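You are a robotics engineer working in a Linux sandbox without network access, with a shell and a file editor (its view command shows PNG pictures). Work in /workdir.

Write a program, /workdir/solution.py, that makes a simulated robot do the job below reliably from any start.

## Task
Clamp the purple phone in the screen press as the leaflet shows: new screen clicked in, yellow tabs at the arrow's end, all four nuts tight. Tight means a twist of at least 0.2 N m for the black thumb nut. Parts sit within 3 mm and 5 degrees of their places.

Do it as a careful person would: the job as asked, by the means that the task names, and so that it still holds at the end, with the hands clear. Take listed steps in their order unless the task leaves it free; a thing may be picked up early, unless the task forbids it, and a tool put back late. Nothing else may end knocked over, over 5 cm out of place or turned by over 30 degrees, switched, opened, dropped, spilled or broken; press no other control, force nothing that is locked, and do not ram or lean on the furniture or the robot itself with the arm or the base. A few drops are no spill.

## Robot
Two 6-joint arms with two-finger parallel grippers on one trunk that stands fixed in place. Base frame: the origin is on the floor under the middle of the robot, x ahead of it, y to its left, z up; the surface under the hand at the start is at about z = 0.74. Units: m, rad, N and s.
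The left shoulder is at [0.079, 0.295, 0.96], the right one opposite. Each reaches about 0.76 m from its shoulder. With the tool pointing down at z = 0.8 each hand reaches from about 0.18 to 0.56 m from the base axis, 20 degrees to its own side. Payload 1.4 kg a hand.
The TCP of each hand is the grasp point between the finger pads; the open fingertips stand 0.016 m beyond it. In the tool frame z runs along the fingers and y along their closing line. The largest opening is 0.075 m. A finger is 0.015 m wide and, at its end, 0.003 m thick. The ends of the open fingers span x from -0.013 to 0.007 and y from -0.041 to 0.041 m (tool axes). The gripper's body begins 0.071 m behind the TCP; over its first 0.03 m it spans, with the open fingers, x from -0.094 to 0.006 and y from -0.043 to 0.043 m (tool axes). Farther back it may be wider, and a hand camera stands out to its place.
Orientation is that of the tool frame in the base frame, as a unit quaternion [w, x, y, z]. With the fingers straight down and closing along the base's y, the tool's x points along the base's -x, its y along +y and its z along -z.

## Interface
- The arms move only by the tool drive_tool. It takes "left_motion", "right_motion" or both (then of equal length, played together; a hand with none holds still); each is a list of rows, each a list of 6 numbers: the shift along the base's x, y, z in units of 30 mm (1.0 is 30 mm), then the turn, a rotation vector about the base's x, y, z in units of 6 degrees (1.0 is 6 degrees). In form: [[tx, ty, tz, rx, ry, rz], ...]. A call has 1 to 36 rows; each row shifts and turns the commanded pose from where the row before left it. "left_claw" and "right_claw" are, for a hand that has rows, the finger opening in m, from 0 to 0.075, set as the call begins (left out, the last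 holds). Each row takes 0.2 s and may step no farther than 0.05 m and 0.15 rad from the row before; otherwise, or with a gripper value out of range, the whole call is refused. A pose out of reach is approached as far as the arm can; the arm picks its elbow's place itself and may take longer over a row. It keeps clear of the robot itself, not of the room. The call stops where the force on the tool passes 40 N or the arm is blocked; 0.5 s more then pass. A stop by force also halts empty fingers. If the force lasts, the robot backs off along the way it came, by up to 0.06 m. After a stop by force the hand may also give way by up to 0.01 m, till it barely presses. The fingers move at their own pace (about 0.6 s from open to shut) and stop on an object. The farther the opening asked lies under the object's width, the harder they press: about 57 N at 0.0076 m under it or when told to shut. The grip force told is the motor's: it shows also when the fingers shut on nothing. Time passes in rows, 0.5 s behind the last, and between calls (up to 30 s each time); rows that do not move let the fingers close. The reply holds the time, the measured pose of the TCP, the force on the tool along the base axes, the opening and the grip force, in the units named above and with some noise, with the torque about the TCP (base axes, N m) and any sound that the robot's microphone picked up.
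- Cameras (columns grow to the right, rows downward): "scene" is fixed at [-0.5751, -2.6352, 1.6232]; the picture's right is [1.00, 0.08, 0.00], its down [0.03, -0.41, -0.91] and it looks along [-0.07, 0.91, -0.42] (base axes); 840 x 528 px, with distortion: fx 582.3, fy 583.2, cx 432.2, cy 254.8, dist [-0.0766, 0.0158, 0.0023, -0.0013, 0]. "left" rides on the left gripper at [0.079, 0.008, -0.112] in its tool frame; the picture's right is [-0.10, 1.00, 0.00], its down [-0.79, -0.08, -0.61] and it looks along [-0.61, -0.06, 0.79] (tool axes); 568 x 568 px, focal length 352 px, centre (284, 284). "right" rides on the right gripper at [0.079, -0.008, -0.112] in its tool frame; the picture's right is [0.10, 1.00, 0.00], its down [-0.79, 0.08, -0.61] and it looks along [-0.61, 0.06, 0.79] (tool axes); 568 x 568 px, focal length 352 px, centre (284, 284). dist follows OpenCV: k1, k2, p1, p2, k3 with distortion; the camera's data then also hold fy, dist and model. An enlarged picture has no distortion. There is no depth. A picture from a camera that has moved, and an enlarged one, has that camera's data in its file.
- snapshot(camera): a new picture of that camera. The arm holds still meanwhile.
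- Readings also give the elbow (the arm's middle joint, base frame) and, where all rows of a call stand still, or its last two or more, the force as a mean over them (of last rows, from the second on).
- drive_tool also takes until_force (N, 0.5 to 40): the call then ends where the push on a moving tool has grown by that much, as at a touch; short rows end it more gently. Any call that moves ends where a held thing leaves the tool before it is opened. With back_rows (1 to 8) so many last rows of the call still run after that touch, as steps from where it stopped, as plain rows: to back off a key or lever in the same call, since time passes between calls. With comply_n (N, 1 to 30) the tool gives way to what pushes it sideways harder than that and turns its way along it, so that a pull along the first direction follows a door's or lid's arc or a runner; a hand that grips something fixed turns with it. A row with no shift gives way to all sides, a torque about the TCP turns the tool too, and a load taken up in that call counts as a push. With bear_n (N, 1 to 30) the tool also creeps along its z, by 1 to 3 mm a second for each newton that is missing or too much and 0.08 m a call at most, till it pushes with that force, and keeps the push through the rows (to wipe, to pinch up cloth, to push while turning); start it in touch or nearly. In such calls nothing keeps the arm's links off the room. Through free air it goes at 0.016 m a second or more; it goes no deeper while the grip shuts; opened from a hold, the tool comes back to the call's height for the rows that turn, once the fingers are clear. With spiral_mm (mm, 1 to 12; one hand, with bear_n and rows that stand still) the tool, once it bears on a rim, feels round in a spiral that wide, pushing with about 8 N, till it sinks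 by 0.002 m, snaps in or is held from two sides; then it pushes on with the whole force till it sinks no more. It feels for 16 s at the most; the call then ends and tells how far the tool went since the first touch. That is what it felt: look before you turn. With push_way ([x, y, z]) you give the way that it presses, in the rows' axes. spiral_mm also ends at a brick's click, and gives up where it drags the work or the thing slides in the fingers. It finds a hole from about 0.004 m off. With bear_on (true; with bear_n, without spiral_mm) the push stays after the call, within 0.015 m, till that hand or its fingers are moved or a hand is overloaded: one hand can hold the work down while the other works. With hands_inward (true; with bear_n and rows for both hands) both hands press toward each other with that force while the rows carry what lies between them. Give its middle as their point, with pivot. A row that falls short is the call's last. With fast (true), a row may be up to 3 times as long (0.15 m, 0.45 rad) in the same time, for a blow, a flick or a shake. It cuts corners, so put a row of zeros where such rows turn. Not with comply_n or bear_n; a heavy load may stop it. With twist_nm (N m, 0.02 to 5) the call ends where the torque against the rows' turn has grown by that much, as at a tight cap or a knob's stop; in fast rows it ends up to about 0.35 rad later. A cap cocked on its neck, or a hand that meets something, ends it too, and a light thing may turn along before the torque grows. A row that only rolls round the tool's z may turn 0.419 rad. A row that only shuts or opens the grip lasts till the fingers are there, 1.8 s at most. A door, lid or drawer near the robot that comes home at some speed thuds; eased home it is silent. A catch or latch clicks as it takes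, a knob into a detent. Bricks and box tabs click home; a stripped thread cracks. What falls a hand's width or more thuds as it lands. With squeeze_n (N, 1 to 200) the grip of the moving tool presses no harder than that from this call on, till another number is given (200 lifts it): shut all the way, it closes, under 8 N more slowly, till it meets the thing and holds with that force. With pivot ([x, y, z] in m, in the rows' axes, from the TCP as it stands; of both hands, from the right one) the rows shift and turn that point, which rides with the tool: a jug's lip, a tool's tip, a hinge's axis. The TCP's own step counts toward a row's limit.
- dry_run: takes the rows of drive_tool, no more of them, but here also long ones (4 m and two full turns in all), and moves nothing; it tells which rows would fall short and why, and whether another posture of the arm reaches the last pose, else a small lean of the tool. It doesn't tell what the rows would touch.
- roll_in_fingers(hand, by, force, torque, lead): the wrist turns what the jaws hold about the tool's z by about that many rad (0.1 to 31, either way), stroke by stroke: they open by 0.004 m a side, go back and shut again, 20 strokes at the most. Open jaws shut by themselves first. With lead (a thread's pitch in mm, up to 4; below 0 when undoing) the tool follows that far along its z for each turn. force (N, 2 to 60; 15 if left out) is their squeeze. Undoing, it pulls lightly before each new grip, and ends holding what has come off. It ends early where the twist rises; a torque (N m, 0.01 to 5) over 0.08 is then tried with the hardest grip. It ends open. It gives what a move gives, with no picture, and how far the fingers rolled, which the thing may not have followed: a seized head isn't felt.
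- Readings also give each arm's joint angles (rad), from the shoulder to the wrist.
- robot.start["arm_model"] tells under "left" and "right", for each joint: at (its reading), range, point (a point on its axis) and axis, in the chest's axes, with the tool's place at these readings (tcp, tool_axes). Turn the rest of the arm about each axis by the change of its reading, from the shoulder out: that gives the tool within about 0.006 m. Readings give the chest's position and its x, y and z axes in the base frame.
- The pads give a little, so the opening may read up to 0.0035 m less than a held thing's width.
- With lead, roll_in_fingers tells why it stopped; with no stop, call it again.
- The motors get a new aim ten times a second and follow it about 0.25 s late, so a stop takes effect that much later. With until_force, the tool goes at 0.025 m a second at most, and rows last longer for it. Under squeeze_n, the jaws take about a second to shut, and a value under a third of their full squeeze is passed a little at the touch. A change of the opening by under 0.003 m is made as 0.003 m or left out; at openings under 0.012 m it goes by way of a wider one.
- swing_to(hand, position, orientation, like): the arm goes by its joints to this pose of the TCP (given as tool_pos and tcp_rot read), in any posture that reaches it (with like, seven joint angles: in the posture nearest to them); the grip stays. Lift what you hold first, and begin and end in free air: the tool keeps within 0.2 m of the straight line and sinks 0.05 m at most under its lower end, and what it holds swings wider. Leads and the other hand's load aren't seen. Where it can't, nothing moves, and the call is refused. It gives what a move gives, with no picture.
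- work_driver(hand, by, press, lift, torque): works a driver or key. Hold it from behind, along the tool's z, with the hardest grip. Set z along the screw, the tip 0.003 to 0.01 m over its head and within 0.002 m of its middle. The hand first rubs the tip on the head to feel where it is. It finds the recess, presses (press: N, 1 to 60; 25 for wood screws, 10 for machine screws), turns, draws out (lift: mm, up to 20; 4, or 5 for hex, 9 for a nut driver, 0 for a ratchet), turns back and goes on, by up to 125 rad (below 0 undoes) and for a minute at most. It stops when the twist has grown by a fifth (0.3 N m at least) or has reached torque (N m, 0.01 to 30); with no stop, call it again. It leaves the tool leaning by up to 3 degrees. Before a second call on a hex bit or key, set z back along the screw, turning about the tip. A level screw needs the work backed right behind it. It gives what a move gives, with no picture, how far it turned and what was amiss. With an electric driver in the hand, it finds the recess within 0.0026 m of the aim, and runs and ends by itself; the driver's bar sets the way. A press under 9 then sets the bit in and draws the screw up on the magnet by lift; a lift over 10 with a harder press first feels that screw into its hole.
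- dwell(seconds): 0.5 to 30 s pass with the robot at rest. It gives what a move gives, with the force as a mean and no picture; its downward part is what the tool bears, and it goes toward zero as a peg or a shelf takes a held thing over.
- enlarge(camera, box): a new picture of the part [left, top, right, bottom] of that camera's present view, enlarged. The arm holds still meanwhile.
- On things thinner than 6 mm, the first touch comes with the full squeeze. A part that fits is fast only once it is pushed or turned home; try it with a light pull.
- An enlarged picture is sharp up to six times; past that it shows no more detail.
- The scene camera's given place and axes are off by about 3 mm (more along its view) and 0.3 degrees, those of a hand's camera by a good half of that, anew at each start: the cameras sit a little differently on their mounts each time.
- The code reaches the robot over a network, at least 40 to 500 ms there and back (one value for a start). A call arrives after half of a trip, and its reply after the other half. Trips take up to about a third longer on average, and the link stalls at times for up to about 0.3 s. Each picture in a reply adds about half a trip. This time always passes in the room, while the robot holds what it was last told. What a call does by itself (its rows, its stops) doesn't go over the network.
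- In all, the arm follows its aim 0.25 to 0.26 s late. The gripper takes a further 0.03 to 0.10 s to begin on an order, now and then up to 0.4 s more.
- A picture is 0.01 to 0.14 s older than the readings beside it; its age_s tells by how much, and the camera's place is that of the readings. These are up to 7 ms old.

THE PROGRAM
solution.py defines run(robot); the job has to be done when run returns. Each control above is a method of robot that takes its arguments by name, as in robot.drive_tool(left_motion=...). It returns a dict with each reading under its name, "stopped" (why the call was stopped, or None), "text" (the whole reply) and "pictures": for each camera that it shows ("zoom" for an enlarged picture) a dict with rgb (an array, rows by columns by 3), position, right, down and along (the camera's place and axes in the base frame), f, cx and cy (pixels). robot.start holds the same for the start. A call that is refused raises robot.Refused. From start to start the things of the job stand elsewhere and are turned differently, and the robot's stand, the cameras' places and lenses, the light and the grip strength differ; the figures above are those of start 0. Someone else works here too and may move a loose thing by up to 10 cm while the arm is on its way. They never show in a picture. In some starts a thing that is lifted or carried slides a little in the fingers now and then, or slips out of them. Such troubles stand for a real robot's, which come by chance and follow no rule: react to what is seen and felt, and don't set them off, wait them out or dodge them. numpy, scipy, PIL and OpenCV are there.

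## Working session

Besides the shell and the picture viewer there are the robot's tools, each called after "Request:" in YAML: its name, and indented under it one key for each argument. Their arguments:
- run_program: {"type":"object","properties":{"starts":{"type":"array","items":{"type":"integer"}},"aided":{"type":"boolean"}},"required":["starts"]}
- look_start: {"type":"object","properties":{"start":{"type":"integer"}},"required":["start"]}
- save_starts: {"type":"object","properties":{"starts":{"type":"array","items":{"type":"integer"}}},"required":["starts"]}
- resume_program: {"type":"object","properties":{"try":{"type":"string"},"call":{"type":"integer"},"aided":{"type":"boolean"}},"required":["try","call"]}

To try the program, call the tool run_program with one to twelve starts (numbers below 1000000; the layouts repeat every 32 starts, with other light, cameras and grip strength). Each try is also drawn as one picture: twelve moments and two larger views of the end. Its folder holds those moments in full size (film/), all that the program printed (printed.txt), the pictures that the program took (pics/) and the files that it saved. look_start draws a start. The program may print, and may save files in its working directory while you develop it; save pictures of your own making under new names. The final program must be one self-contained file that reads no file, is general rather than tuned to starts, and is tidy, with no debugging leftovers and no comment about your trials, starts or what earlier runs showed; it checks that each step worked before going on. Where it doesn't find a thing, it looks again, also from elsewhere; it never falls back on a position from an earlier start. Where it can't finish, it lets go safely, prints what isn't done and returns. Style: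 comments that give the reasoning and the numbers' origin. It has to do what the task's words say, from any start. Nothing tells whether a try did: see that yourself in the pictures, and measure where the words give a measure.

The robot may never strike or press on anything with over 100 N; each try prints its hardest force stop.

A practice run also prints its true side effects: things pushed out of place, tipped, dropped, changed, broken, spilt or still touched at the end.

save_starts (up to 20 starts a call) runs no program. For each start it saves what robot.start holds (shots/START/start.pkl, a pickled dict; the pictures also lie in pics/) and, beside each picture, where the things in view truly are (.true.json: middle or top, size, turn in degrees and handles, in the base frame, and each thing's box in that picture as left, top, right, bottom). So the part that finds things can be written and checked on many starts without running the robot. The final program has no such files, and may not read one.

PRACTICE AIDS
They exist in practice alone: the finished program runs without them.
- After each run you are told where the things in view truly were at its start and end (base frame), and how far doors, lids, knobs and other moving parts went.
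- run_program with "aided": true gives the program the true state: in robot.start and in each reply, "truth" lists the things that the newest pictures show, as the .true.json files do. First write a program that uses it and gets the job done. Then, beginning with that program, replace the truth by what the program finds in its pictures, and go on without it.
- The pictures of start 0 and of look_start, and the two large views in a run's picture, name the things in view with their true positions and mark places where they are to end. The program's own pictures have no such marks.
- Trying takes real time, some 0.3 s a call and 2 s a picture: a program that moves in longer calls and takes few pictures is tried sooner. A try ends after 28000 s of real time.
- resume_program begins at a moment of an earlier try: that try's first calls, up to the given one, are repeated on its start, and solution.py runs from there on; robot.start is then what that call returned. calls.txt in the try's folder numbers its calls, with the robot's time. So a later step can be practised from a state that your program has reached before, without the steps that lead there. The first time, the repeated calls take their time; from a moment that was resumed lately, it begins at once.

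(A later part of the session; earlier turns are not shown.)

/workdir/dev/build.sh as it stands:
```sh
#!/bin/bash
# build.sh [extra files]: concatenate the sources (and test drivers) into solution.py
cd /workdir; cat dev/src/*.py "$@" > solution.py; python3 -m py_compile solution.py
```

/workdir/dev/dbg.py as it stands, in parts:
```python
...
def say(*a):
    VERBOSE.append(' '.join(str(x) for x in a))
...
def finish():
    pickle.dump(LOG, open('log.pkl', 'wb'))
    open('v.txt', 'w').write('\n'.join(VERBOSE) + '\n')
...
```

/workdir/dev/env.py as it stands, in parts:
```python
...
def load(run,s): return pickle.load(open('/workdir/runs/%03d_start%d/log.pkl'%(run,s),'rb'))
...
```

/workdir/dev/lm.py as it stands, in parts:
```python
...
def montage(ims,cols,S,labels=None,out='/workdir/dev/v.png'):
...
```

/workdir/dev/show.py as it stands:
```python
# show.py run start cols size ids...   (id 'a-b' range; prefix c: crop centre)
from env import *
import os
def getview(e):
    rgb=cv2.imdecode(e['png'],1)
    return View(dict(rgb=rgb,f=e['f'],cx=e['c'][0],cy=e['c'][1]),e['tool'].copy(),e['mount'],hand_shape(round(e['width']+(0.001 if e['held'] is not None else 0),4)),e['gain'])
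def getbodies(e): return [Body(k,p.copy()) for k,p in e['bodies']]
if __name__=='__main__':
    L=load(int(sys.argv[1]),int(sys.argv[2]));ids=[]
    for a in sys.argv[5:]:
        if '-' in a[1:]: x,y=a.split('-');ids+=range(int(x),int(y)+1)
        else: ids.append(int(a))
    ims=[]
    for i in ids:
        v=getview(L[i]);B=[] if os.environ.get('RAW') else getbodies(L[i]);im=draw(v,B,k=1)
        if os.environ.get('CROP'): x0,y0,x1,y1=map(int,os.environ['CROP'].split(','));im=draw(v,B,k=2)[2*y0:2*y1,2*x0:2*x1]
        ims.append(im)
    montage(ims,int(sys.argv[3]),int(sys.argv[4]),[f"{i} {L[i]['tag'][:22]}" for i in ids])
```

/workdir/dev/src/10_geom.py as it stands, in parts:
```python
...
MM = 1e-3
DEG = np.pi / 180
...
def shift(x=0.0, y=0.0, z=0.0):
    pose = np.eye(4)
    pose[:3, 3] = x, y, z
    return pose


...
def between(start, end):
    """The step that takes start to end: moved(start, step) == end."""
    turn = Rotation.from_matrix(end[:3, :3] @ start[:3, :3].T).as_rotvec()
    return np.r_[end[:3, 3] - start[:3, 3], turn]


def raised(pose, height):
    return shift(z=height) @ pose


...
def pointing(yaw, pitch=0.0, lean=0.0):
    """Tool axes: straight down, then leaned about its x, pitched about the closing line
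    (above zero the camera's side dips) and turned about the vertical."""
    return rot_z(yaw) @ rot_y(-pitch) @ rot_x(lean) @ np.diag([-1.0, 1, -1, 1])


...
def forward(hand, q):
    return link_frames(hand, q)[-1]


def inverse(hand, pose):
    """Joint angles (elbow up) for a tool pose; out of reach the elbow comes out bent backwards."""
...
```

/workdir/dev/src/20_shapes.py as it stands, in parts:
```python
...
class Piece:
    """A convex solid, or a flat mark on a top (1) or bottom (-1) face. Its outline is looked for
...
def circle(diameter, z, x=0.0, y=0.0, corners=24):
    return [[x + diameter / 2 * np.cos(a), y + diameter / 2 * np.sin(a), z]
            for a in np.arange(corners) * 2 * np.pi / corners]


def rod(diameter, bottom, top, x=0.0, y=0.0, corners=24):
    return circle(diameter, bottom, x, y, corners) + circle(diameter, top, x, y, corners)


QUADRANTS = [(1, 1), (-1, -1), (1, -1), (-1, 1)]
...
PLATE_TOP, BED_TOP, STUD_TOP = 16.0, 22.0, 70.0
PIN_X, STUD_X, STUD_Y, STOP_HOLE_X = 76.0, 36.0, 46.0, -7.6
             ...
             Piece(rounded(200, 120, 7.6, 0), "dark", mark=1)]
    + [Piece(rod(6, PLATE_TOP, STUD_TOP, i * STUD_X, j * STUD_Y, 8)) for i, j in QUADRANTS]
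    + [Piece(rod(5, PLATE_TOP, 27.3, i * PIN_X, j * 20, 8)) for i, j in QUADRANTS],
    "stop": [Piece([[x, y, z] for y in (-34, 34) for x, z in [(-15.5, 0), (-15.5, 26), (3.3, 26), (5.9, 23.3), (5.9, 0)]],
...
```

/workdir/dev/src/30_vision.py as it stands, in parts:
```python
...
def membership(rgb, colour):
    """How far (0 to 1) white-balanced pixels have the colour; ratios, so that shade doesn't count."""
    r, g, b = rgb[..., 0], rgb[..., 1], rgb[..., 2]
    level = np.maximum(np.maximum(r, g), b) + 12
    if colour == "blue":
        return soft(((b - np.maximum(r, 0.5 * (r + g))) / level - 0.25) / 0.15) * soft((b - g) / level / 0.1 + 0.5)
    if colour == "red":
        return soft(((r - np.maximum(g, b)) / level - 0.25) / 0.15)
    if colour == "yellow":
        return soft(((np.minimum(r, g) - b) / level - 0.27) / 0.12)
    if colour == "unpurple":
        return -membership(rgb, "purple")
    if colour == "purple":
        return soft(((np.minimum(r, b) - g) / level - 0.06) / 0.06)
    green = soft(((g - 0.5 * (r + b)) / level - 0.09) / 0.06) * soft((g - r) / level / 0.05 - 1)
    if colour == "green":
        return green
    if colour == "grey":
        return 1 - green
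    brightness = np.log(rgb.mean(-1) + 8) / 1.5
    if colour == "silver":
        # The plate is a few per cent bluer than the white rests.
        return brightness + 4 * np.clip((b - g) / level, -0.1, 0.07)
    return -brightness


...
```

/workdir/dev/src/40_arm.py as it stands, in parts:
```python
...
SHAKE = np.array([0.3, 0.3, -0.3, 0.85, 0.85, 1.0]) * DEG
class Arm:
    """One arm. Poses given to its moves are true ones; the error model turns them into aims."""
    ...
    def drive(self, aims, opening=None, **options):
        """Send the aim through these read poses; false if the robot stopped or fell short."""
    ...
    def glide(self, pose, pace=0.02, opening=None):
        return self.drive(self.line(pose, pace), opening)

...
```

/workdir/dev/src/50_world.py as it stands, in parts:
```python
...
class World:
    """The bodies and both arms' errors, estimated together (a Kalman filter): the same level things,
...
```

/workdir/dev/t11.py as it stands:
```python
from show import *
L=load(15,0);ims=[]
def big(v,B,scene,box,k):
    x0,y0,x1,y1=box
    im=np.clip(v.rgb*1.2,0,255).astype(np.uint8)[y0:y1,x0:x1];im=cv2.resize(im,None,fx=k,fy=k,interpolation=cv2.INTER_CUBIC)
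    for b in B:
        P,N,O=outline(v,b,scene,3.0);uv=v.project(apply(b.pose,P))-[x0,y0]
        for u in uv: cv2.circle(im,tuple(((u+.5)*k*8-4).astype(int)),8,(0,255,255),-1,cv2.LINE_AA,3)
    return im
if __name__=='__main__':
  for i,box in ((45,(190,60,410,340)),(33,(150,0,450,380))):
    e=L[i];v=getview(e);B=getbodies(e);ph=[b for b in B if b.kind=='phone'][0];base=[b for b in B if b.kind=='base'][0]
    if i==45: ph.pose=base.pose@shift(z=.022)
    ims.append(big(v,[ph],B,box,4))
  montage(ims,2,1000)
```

```bash
cd /workdir; cat runs/016_start0/v.txt | cut -c1-420
```

```text
plan screen 1.0850949192371127 left yaw -0 pitch -0 lean 0 tip [-5.  0. -1.] 0
  [pic 0 call 149 t 287 glance<glance]
   tool [ 0.6 -0.8 -0.2 -0.  -0.1 -0.1] screen:0.78 pad:1.00
  settle left [ 0.2  0.3 -0.3 -0.   0.1 -0.1] F [ 0.  -0.1  0.7]
  [pic 1 call 153 t 295 glance<glance]
   tool [-0.   0.1 -0.2  0.  -0.  -0. ] screen:0.83 pad:1.00
  settle left [-0.6 -0.1 -0.1  0.1 -0.1  0.1] F [ 2.7  0.6 -1.5]
  grip left 0.0 -> 0.0538 16.3 F [-0.1  0.1 -0.2]
take True
  [pic 2 call 161 t 312 glance<glance]
   tool [-0.5  1.   0.8  0.   0.  -0. ] phone:0.90 stop:0.82 base:0.93 held 0.91 [ 0.  -0.2 -0.3  0.3 -0.2  0.2]
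  settle left [-0.3 -0.  -0.6  0.   0.1  0.1] F [ 4.9 -1.9 -1.1]
  [pic 3 call 164 t 317 glance<glance]
   tool [-0.1  0.1 -0.5  0.   0.1  0. ] stop:0.78 base:0.94 stop:0.98 held 0.79 [ 0.1  0.1 -0.2  0.1  0.  -0.1]
   misfit screen [ 0.6 -0.6] [-0.4  0.2 -0.8  0.1  0.2  0.2]
  settle left [ 0.4 -0.3  0.4  0.1  0.1  0.1] F [ 3.3 -1.2 -0.5]
  [pic 4 call 166 t 320 glance<glance]
   tool [ 0.   0.4  0.4  0.  -0.   0. ] stop:0.69 base:0.92 stop:0.97 held 0.79 [-0.  -0.   0.   0.1  0.   0.1]
   misfit screen [0.4 1. ] [0.4 0.1 0.8 0.1 0.1 0. ]
  settle left [-0.2 -0.4 -0.2  0.1  0.1  0. ] F [ 3.5 -2.1 -1.4]
  [pic 5 call 168 t 323 glance<glance]
   tool [-0.   0.5 -0.2  0.   0.   0. ] phone:0.70 stop:0.85 base:0.93 stop:1.00 held 0.81 [-0.1  0.6 -2.1 -0.6 -2.3 -0.7]
   misfit screen [1.1 4.1] [ 0.1  0.2  1.7 -2.  -0.9  0.8]
  settle left [ 0.2 -0.3 -0.1  0.2  0.1 -0.1] F [ 7.3 -2.6  0.9]
  [pic 6 call 172 t 331 glance<glance]
   tool [-0.6  0.3 -0.   0.1  0.1 -0. ] phone:0.80 stop:0.69 base:0.91 stop:1.00 held 0.77 [ 0.3  0.7 -2.5 -0.4 -2.1 -0.5]
   misfit screen [1.2 4.4] [ 0.3  0.5  2.4 -1.7 -0.7  0.6]
  settle left [ 1.5 -0.7  1.5  0.2 -0.2 -0.2] F [1.1 0.5 4.8]
  [pic 7 call 176 t 339 glance<glance]
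   tool [-1.   1.5  0.9  0.1  0.2  0.1] phone:0.78 stop:0.77 base:0.94 stop:0.99 held 0.72 [-0.1  0.   0.3  0.6 -2.7 -0.3]
   misfit screen [1.7 4.7] [ 0.5  0.9  2.1 -2.4  0.1  0.5]
  settle left [ 3.6 -1.3  1.6 -0.1 -0.9 -0.2] F [ 3.6 -2.3 11.2]
  [pic 8 call 180 t 347 glance<glance]
   tool [-1.6  1.9  1.1  0.2  0.3  0.1] phone:0.67 stop:0.77 base:0.89 held 0.73 [ 0.  -0.1  0.4  1.  -1.8  0.3]
   misfit screen [1.6 4.4] [ 1.1  0.6  2.4 -1.8  0.  -0.3]
  [pic 9 call 182 t 350 glance<glance]
   tool [-0.   0.9  1.8  0.  -0.   0.1] phone:0.73 stop:0.81 base:0.84 held 0.67 [ 0.3 -0.4 -1.1  1.8 -0.8  0.7]
   misfit screen [2.2 9.3] [ 1.5  1.   8.  -1.   0.8 -0.3]
  settle left [-1.  -0.7  0.6  0.   0.2  0.1] F [ 8.2 -2.   2.6]
  [pic 10 call 187 t 360 glance<glance]
   tool [-0.3  1.  -0.5  0.   0.1  0.1] phone:0.73 stop:0.81 base:0.89 held 0.63 [-0.1  0.5  1.5 -0.  -1.9 -0.6]
   misfit screen [1.8 0.5] [-0.9  0.7 -1.5 -1.8 -0.2  0.7]
  settle left [ 0.2 -0.1 -0.1 -0.4 -0.7  0. ] F [ 8.3 -2.4  3.1]
  [pic 11 call 191 t 368 glance<glance]
   tool [-0.5  1.3  0.1  0.   0.1  0.1] stop:0.84 base:0.88 held 0.00 [0. 0. 0. 0. 0. 0.]
   misfit screen [1.4 0.7] [-0.3  1.2 -0.  -0.4 -0.6  0.2]
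  call 193 drive_tool stopped None ['left hand out of reach, approached as far as the arm can: row 1 (row 1: joint 4 at its end (1 is at the shoulder); short by 0.004 m and 0.035 rad)']
  settle left [-0.7  1.  -0.8 -0.2 -0.9 -0. ] F [-4.   3.9  2.3]
  [pic 12 call 194 t 372 glance<glance]
   tool [ 0.4  0.6  0.7 -0.  -0.1  0.1] stop:0.85 base:0.85 held 0.65 [-0.5 -0.6  2.3  0.8  2.4  0.8]
   misfit screen [ 1.9 -0.3] [-0.5  1.5 -2.5  2.   0.4 -0.4]
  settle left [ 2.5 -1.6 -1.9 -0.5 -0.5  0.1] F [ 0.5 -0.6 -0.8]
  [pic 13 call 198 t 380 glance<glance]
   tool [-0.3 -1.  -0.1 -0.1  0.  -0.1] phone:0.59 stop:0.81 base:0.90 stop:0.90 held 0.64 [ 0.4 -0.4 -0.  -1.6  0.   0.2]
   misfit screen [ 3.8 -0.5] [ 2.  -2.7 -1.9 -0.2 -1.9 -0.5]
  settle left [ 3.  -0.9  1.7 -0.3 -0.6  0.1] F [ 7.4 -2.4  7.1]
  [pic 14 call 202 t 388 glance<glance]
   tool [-1.1  2.3 -0.7  0.1  0.3  0.3] phone:0.77 stop:0.62 base:0.89 held 0.67 [-0.4  0.4 -0.1  0.9 -4.6 -0.4]
   misfit screen [3.6 6.5] [ 2.6  1.5  1.1 -4.9 -0.5  0.4]
  settle left [-2.6  4.  -0.7 -0.4 -2.2 -0. ] F [8.4 0.8 6. ]
  [pic 15 call 206 t 396 glance<glance]
   tool [ 3.9 -0.   1.9 -0.3 -0.8  0.2] stop:0.85 base:0.83 held 0.67 [ 0.2  0.2 -1.1 -0.8 -0.9 -0.6]
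   misfit screen [5.2 6.4] [ 2.8  3.8  2.4 -1.4 -4.2  0.5]
  call 208 drive_tool stopped None ['left hand out of reach, approached as far as the arm can: row 1 (row 1: joint 4 at its end (1 is at the shoulder); short by 0.003 m and 0.035 rad)']
  settle left [-5.6  5.7 -1.7 -0.1 -3.7  0.3] F [11.2  1.6 12.6]
  [pic 16 call 209 t 400 glance<glance]
   tool [0. 0. 0. 0. 0. 0.]  held 0.66 [-0.2 -0.4  1.3 -0.7  2.9  0.5]
   misfit screen [7.8 1. ] [-5.1  5.8 -2.9  2.9 -3.6 -0.1]
  call 210 drive_tool stopped None ['left hand out of reach, approached as far as the arm can: row 1 (row 1: joint 4 at its end (1 is at the shoulder); short by 0.004 m and 0.035 rad)']
  settle left [-6.3  5.6 -2.9  2.7 -3.8 -0. ] F [17.8 -3.3 12.4]
  [pic 17 call 211 t 402 glance<glance]
   tool [0. 0. 0. 0. 0. 0.]  held 0.75 [ 0.1 -0.3  1.  -0.6  2.5  0.5]
   misfit screen [9.1 2.7] [-5.6  6.5 -3.8  5.3 -3.7 -0.5]
  [pic 18 call 213 t 405 glance<glance]
   tool [0. 0. 0. 0. 0. 0.]  held 0.70 [-0.1 -0.1  0.1 -0.5  0.4 -0.2]
   misfit screen [10.4 -0.4] [-6.9  5.6 -2.2  1.3 -1.4 -1.5]
put True
  grip left 0.0611 -> 0.0572 0.0 F [11.4 -0.3 12.7]
  call 215 drive_tool stopped None ['left hand out of reach, approached as far as the arm can: row 1 (row 1: joint 4 at its end (1 is at the shoulder); short by 0.007 m and 0.0 rad)']
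  [pic 19 call 216 t 408 glance<glance]
   tool [ 0.   0.   0.1 -0.  -0.   0. ] screen:0.69
   misfit screen [ 9.6 -0.7] [-6.7  5.3 -2.7  1.4 -1.9 -1. ]
  [pic 20 call 217 t 408 run<<module>]
== saved screen at call 217
  grip left 0 -> 0.0533 57.1 F [12.  -1.1 13. ]
  settle left [-9.3  0.9  0.8 -0.4  2.5 -0.9] F [ 2.2  5.7 -0.3]
  [pic 21 call 222 t 418 glance<glance]
   tool [0. 0. 0. 0. 0. 0.] 
5 [-10.2   1.3  -1.7  -0.2   2.1  -0.9] [13.4  2.1  5.7] right_grip_width: 0.0743|right_finger_force: 0.1|right_joint angles: [-0.494, -0.04, 0.0, 1.866, 1.18, 1.592, -0.094]|right_elbow: [0.068, -0.3039, 1.224]|left joints allow a turn about the tool's z of: [1.047, -0.524]|chest position: [0.0001, 0.0001, 0.9601]|chest axes: [[1.0, 0.0, -0.0001], [0.0, 1.0, 0.0], [0.0001, 0.0, 1.0]]
  [pic 22 call 224 t 420 glance<glance]
   tool [0. 0. 0. 0. 0. 0.] 
   misfit screen [9.6 2.1] [-6.7  5.3  0.1  1.4 -1.9 -1. ]
10 [-10.5   1.5  -2.5  -0.3   1.7  -0.7] [13.3  2.5  9.7] right_grip_width: 0.0743|right_finger_force: 0.1|right_joint angles: [-0.494, -0.04, 0.0, 1.866, 1.18, 1.592, -0.094]|right_elbow: [0.068, -0.3039, 1.224]|left joints allow a turn about the tool's z of: [1.047, -0.698]|chest position: [0.0001, 0.0001, 0.9601]|chest axes: [[1.0, 0.0, -0.0001], [0.0, 1.0, 0.0], [0.0001, 0.0, 1.0]]
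  [pic 23 call 226 t 423 glance<glance]
   tool [0. 0. 0. 0. 0. 0.] 
   misfit screen [9.6 2.1] [-6.7  5.3  0.1  1.4 -1.9 -1. ]
15 [-12.    1.5  -4.   -0.3   1.8  -0.7] [11.1  4.  13.8] .03, 0.0]|right_grip_width: 0.0743|right_finger_force: 0.0|right_joint angles: [-0.494, -0.04, 0.0, 1.866, 1.18, 1.592, -0.094]|right_elbow: [0.068, -0.3039, 1.224]|left joints allow a turn about the tool's z of: [1.047, -3.142]|chest position: [0.0, 0.0001, 0.9601]|chest axes: [[1.0, 0.0, 0.0], [0.0, 1.0, 0.0], [0.0, 0.0, 1.0]]
  [pic 24 call 228 t 426 glance<glance]
   tool [0. 0. 0. 0. 0. 0.] 
   misfit screen [9.6 2.1] [-6.7  5.3  0.1  1.4 -1.9 -1. ]
20 [-13.2   1.9  -5.5  -0.3   1.8  -0.7] [12.1  6.4 19.3] 1, -0.02]|right_grip_width: 0.0743|right_finger_force: 0.1|right_joint angles: [-0.494, -0.04, 0.0, 1.866, 1.18, 1.592, -0.094]|right_elbow: [0.068, -0.3039, 1.224]|left joints allow a turn about the tool's z of: [1.047, -3.142]|chest position: [0.0, 0.0001, 0.9601]|chest axes: [[1.0, 0.0, 0.0], [0.0, 1.0, 0.0], [0.0, 0.0, 1.0]]
  [pic 25 call 230 t 429 glance<glance]
   tool [0. 0. 0. 0. 0. 0.] 
   misfit screen [9.6 2.1] [-6.7  5.3  0.1  1.4 -1.9 -1. ]
25 [-13.4   1.9  -6.6  -0.1   1.8  -0.4] [ 8.3  6.6 23.9] ight_grip_width: 0.0743|right_finger_force: 0.1|right_joint angles: [-0.494, -0.04, 0.0, 1.866, 1.18, 1.592, -0.094]|right_elbow: [0.068, -0.3039, 1.224]|left joints allow a turn about the tool's z of: [1.047, -3.142]|chest position: [-0.0001, 0.0001, 0.9601]|chest axes: [[1.0, 0.0, 0.0001], [0.0, 1.0, 0.0], [-0.0001, 0.0, 1.0]]
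  [pic 26 call 232 t 432 glance<glance]
   tool [0. 0. 0. 0. 0. 0.] 
   misfit screen [9.6 2.1] [-6.7  5.3  0.1  1.4 -1.9 -1. ]
  grip left 0.06 -> 0.0601 0.1 F [ 4.  -0.5 -1. ]
  [pic 27 call 235 t 437 glance<glance]
   tool [ 1.6  0.7 -0.3 -0.  -0.2  0.1] phone:0.61 base:0.85 stop:0.56
   misfit screen [8.8 2.1] [-5.1  6.4  0.1  1.4 -1.9 -0.8]
  [pic 28 call 236 t 437 run<<module>]
== saved clicked at call 236
```

```bash
cd /workdir/dev; RAW=1 CROP=110,0,470,400 python3 show.py 16 0 3 640 2 4 5 6 8 9
```

```text
(no output)
```

View /workdir/dev/v.png

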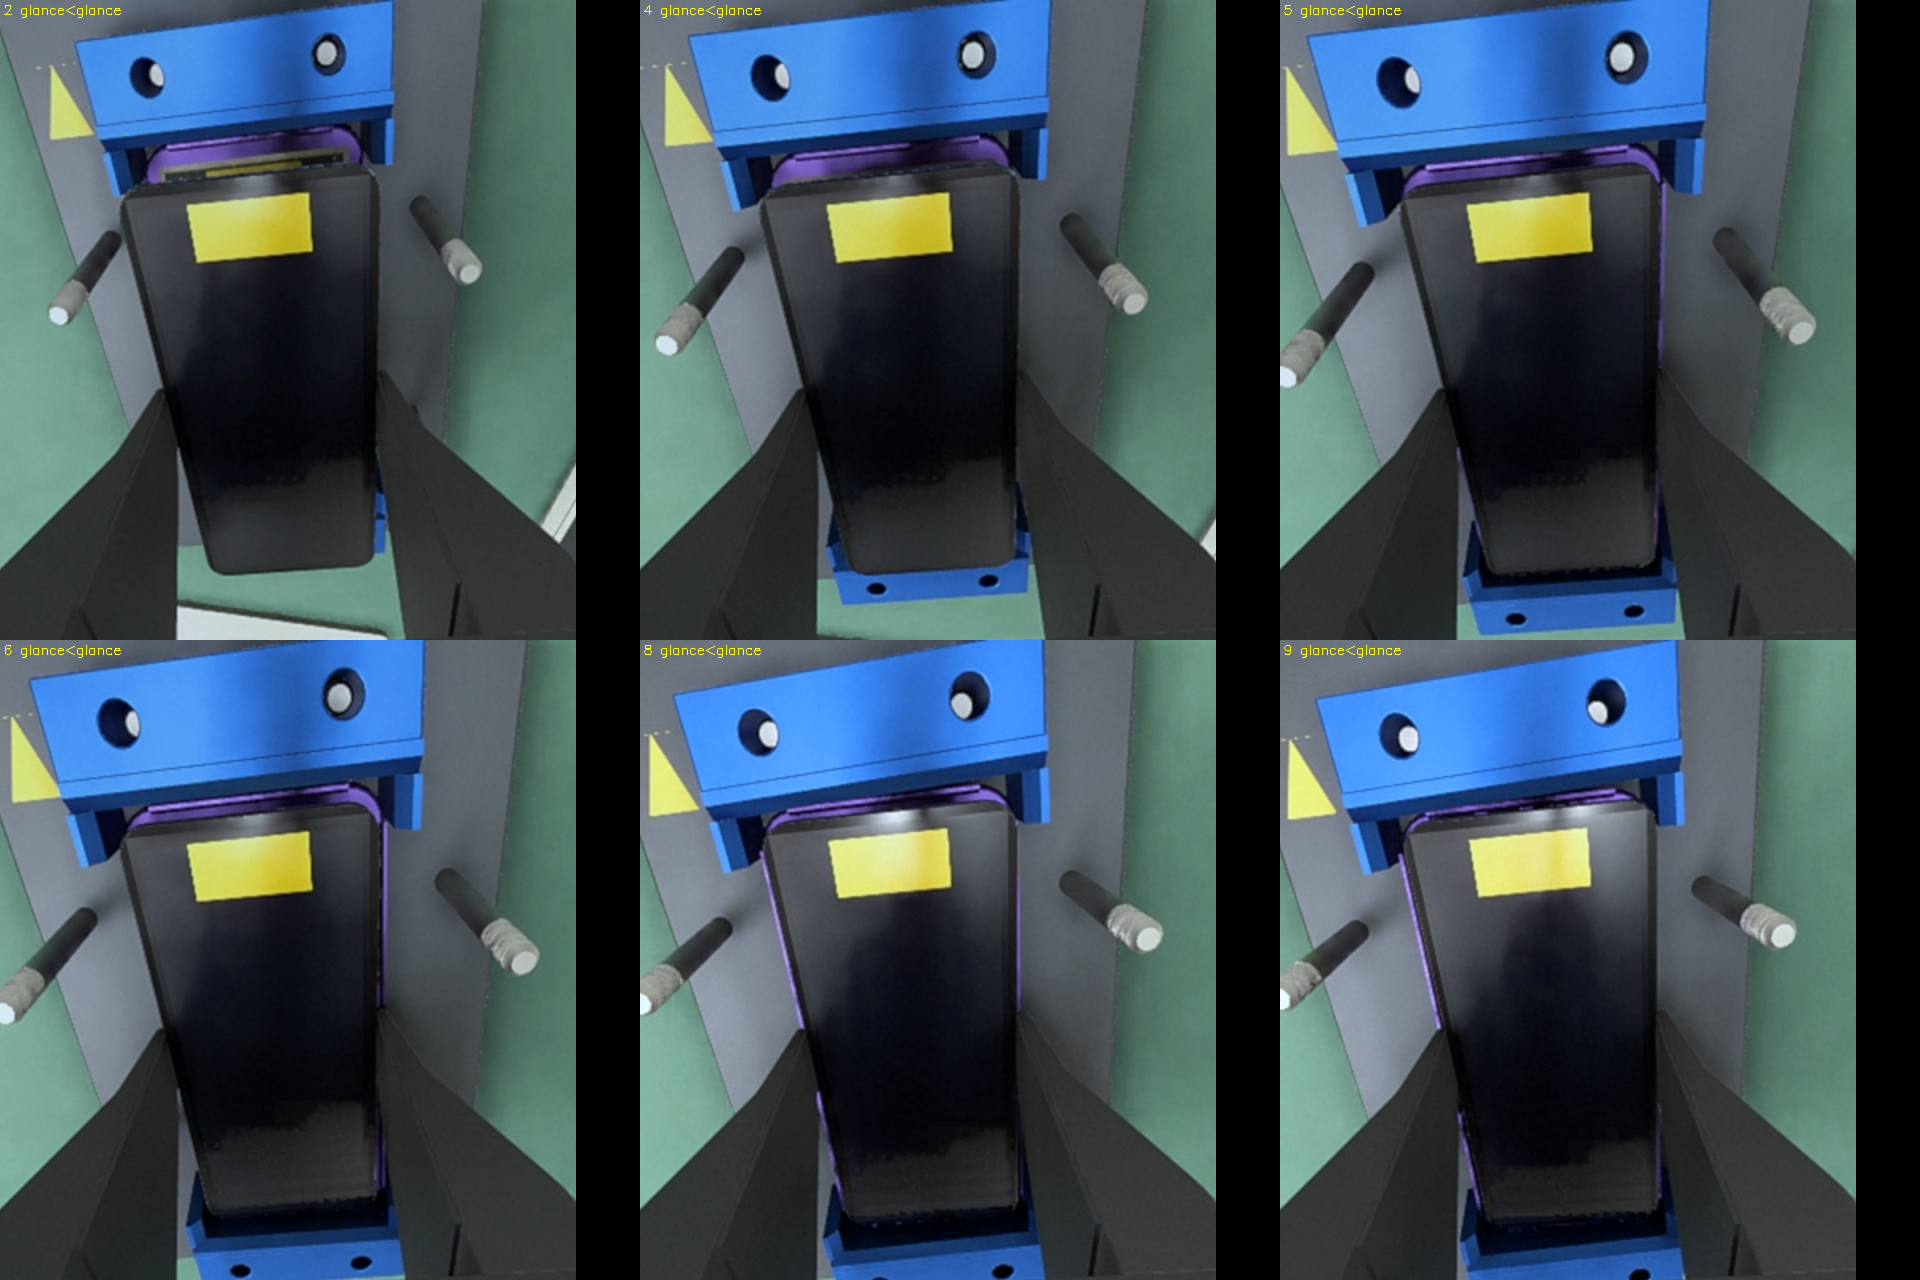

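```bash
cd /workdir/dev; cat > d4.py <<'EOF'
def run(robot):
    w=World();a=Arm(robot,'left',w);rng=np.random.default_rng(0);out={}
    def q(T): return inverse('left',T)
    def pattern(m,q0,q1):
        if m=='none': return [q1]*3
        if m[0]=='s':
            k=float(m[1:]);return [q1+SHAKE*k*(1-i/8)*(-1)**i for i in range(8)]+[q1]
        if m[0]=='l':
            k=float(m[1:]);return [q1+SHAKE*k*(1-i/14)*(-1)**i for i in range(14)]+[q1]
        if m[0]=='w':
            k=float(m[1:]);return [q1+SHAKE*k*(1-(i//2)/6)*(-1)**(i//2) for i in range(12)]+[q1]
    for pi,P in enumerate((shift(0.515,0.173,0.80)@pointing(-76*DEG),shift(0.35,0.3,0.80)@pointing(0.3),shift(0.6,0.2,0.81)@pointing(-.2,.5))):
        a.glide(raised(P,.03));a.glide(P)
        for m in ('none','s1','s2','s3','l2','w1','w1.5'):
            E=[]
            for t in range(6):
                T=shift(*rng.normal(0,.003,3))@P
                a.drive([forward('left',x) for x in pattern(m,q(a.aim),q(T))])
                E.append(np.r_[(q(a.reading)-q(T))/DEG,between(T,a.reading)[:3]/MM])
            E=np.array(E);out[pi,m]=E
            say(pi,m,'mean',(E.mean(0)*[100,100,100,100,100,100,10,10,10]).round().astype(int),'sd',(E.std(0)*[100,100,100,100,100,100,10,10,10]).round().astype(int),'short' in a.reply['text'])
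    pickle.dump(out,open('settle.pkl','wb'));finish()
EOF
./build.sh dev/dbg.py dev/d4.py
```

```text
(no output)
```

Request:
run_program:
  starts: [10]

```text
start 10: the program ran to its end; ended at 392 s after 132 calls; force stops 0; side effects: none; picture: runs/017_start10/film.png
truly, at the start (base frame, m): screen press base middle [0.445, 0.276, 0.775], turned -23.0 degrees; purple phone middle [0.298, 0.569, 0.756], turned -82.0 degrees; yellow cushion pad middle [0.477, 0.593, 0.756], turned -82.0 degrees; pressure plate middle [0.505, 0.027, 0.757], turned -92.0 degrees; blue end stop middle [0.28, 0.337, 0.753], turned 33.0 degrees; red clamp bar middle [0.43, 0.029, 0.757], turned -92.0 degrees; blue end stop middle [0.289, 0.197, 0.753], turned 1.0 degrees; red clamp bar middle [0.375, 0.031, 0.757], turned -92.0 degrees; new black screen middle [0.387, 0.581, 0.753], turned -82.0 degrees; black thumb nut middle [0.305, 0.119, 0.753], turned -92.0 degrees; black thumb nut middle [0.228, 0.111, 0.748], turned 176.0 degrees; black thumb nut middle [0.235, -0.001, 0.748], turned -123.0 degrees; black thumb nut middle [0.236, -0.091, 0.748], turned 169.0 degrees; clamp rest middle [0.415, 0.03, 0.746], turned -92.0 degrees; leaflet middle [0.7, 0.295, 0.873], turned -91.0 degrees
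truly, at the end (base frame, m): screen press base middle [0.445, 0.275, 0.775], turned -22.0 degrees; purple phone middle [0.298, 0.569, 0.756], turned -82.0 degrees; yellow cushion pad middle [0.477, 0.593, 0.756], turned -82.0 degrees; pressure plate middle [0.505, 0.027, 0.757], turned -92.0 degrees; blue end stop middle [0.28, 0.337, 0.753], turned 33.0 degrees; red clamp bar middle [0.43, 0.029, 0.757], turned -92.0 degrees; blue end stop middle [0.289, 0.197, 0.753], turned 1.0 degrees; red clamp bar middle [0.375, 0.031, 0.757], turned -92.0 degrees; new black screen middle [0.387, 0.581, 0.753], turned -82.0 degrees; black thumb nut middle [0.305, 0.119, 0.753], turned -92.0 degrees; black thumb nut middle [0.228, 0.111, 0.748], turned 176.0 degrees; black thumb nut middle [0.235, -0.001, 0.748], turned -123.0 degrees; black thumb nut middle [0.236, -0.091, 0.748], turned 169.0 degrees; leaflet middle [0.7, 0.295, 0.873], turned -91.0 degrees; clamp rest middle [0.415, 0.03, 0.746], turned -92.0 degrees; phone rest middle [0.387, 0.581, 0.746], turned -82.0 degrees
```

```bash
cd /workdir; cat runs/017_start10/v.txt
```

```text
0 none mean [  5  -2  28 -23   9  14  -5   0 -10] sd [ 5 18 13 16  4 18  5  6 14] False
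0 s1 mean [  3  -4  16 -21  -5  10   0  -5  -4] sd [ 6 15 34 25  7 12  3  5  6] False
0 s2 mean [ -1 -10  27 -30   2  16   1   0  -4] sd [ 7 13 25 17  6  9  5  6 10] False
0 s3 mean [ -1  -6  29 -31   5  23  -1   2  -8] sd [ 6 11 10 10  9 10  6  5 10] False
0 l2 mean [  0  -9  36 -37  13   5   1   3  -7] sd [ 5 11 17 16  5 11  5  3  6] False
0 w1 mean [  2  -8  13 -20   9   0   4   0   1] sd [ 7 16 41 32 12  9  4  7  6] False
0 w1.5 mean [ 13 -19  52 -42  23  19  -5  -3  -5] sd [ 4 12 31 21 14 10  4  4  5] False
1 none mean [21 -6 19 -9 34 22 -7 -2 -4] sd [ 5 15 17 16  2 24  8  3  4] False
1 s1 mean [ 22 -18  33  -9  32  35 -14  -5  -2] sd [ 5  9 13 12  8  2  3  3  2] False
1 s2 mean [ 20 -24  39 -13  29  30 -14  -5  -1] sd [ 6  9 16 15 11  9  3  3  3] False
1 s3 mean [ 24 -27  36  -5  32  44 -15  -6   2] sd [ 7 12 10  9 16 12  3  5  4] False
1 l2 mean [ 26 -30  54 -21  27  44 -20 -10  -3] sd [ 4  6 10 12  6  4  4  2  3] False
1 w1 mean [ 32 -36  53 -26  22  38 -15 -13   0] sd [ 9 12 12 14  7 12  3  4  5] False
1 w1.5 mean [ 29 -26  36   1  28  41 -18 -10   2] sd [10  8  6 10 13  4  2  3  3] False
2 none mean [ 25 -52  77 -28  47  63 -19 -12  10] sd [ 4 20 25 26 17 24  9  4 14] False
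2 s1 mean [ 29 -49  86 -30  36  43 -25 -17   2] sd [ 3 13 29 28 15  6  5  6  4] False
2 s2 mean [ 31 -52  71 -22  29  42 -20 -21  12] sd [ 4 10 21 16  5  7  6  4  6] False
2 s3 mean [ 28 -54  91 -36  28  57 -24 -19   4] sd [ 3 13 33 17  6  8  9  3  8] False
2 l2 mean [ 32 -56  76 -23  38  53 -21 -20  12] sd [ 4  7 19 19  7  7  3  2  4] False
2 w1 mean [ 28 -68 107 -46  38  48 -24 -15  10] sd [ 7  8 30 18 14  8  7  5  9] False
2 w1.5 mean [ 34 -63 106 -49  28  51 -26 -24   6] sd [ 4 11 26 18  7  8  9  4  7] False
```

```bash
cd /workdir/dev; python3 - <<'EOF'
p='src/30_vision.py';s=open(p).read()
s=s.replace('''    brightness = np.log''','''    if colour == "steel":
        return np.log(rgb.min(-1) + 8) / 1.5
    brightness = np.log''')
open(p,'w').write(s)
p='src/20_shapes.py';s=open(p).read()
s=s.replace('''    + [Piece(rod(6, PLATE_TOP, STUD_TOP, i * STUD_X, j * STUD_Y, 8)) for i, j in QUADRANTS]
''','''    + [Piece(rod(6, 59, STUD_TOP - 0.8, i * STUD_X, j * STUD_Y, 16) + circle(4.4, STUD_TOP, i * STUD_X, j * STUD_Y, 16),
             "steel") for i, j in QUADRANTS]
    + [Piece(rod(5.6, PLATE_TOP, 58.5, i * STUD_X, j * STUD_Y, 8)) for i, j in QUADRANTS]
''')
open(p,'w').write(s)
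EOF
cat > t12.py <<'EOF'
from t11 import *
ims=[]
for r,i,box in ((15,24,(170,0,568,330)),(15,38,(60,0,500,330)),(15,18,(100,0,568,330)),(15,31,(100,0,568,330))):
    e=load(r,0)[i];v=getview(e);B=getbodies(e);base=[b for b in B if b.kind=='base'][0]
    ims.append(big(v,[base],B,box,3))
montage(ims,2,950)
EOF
python3 t12.py
```

```text
(no output)
```

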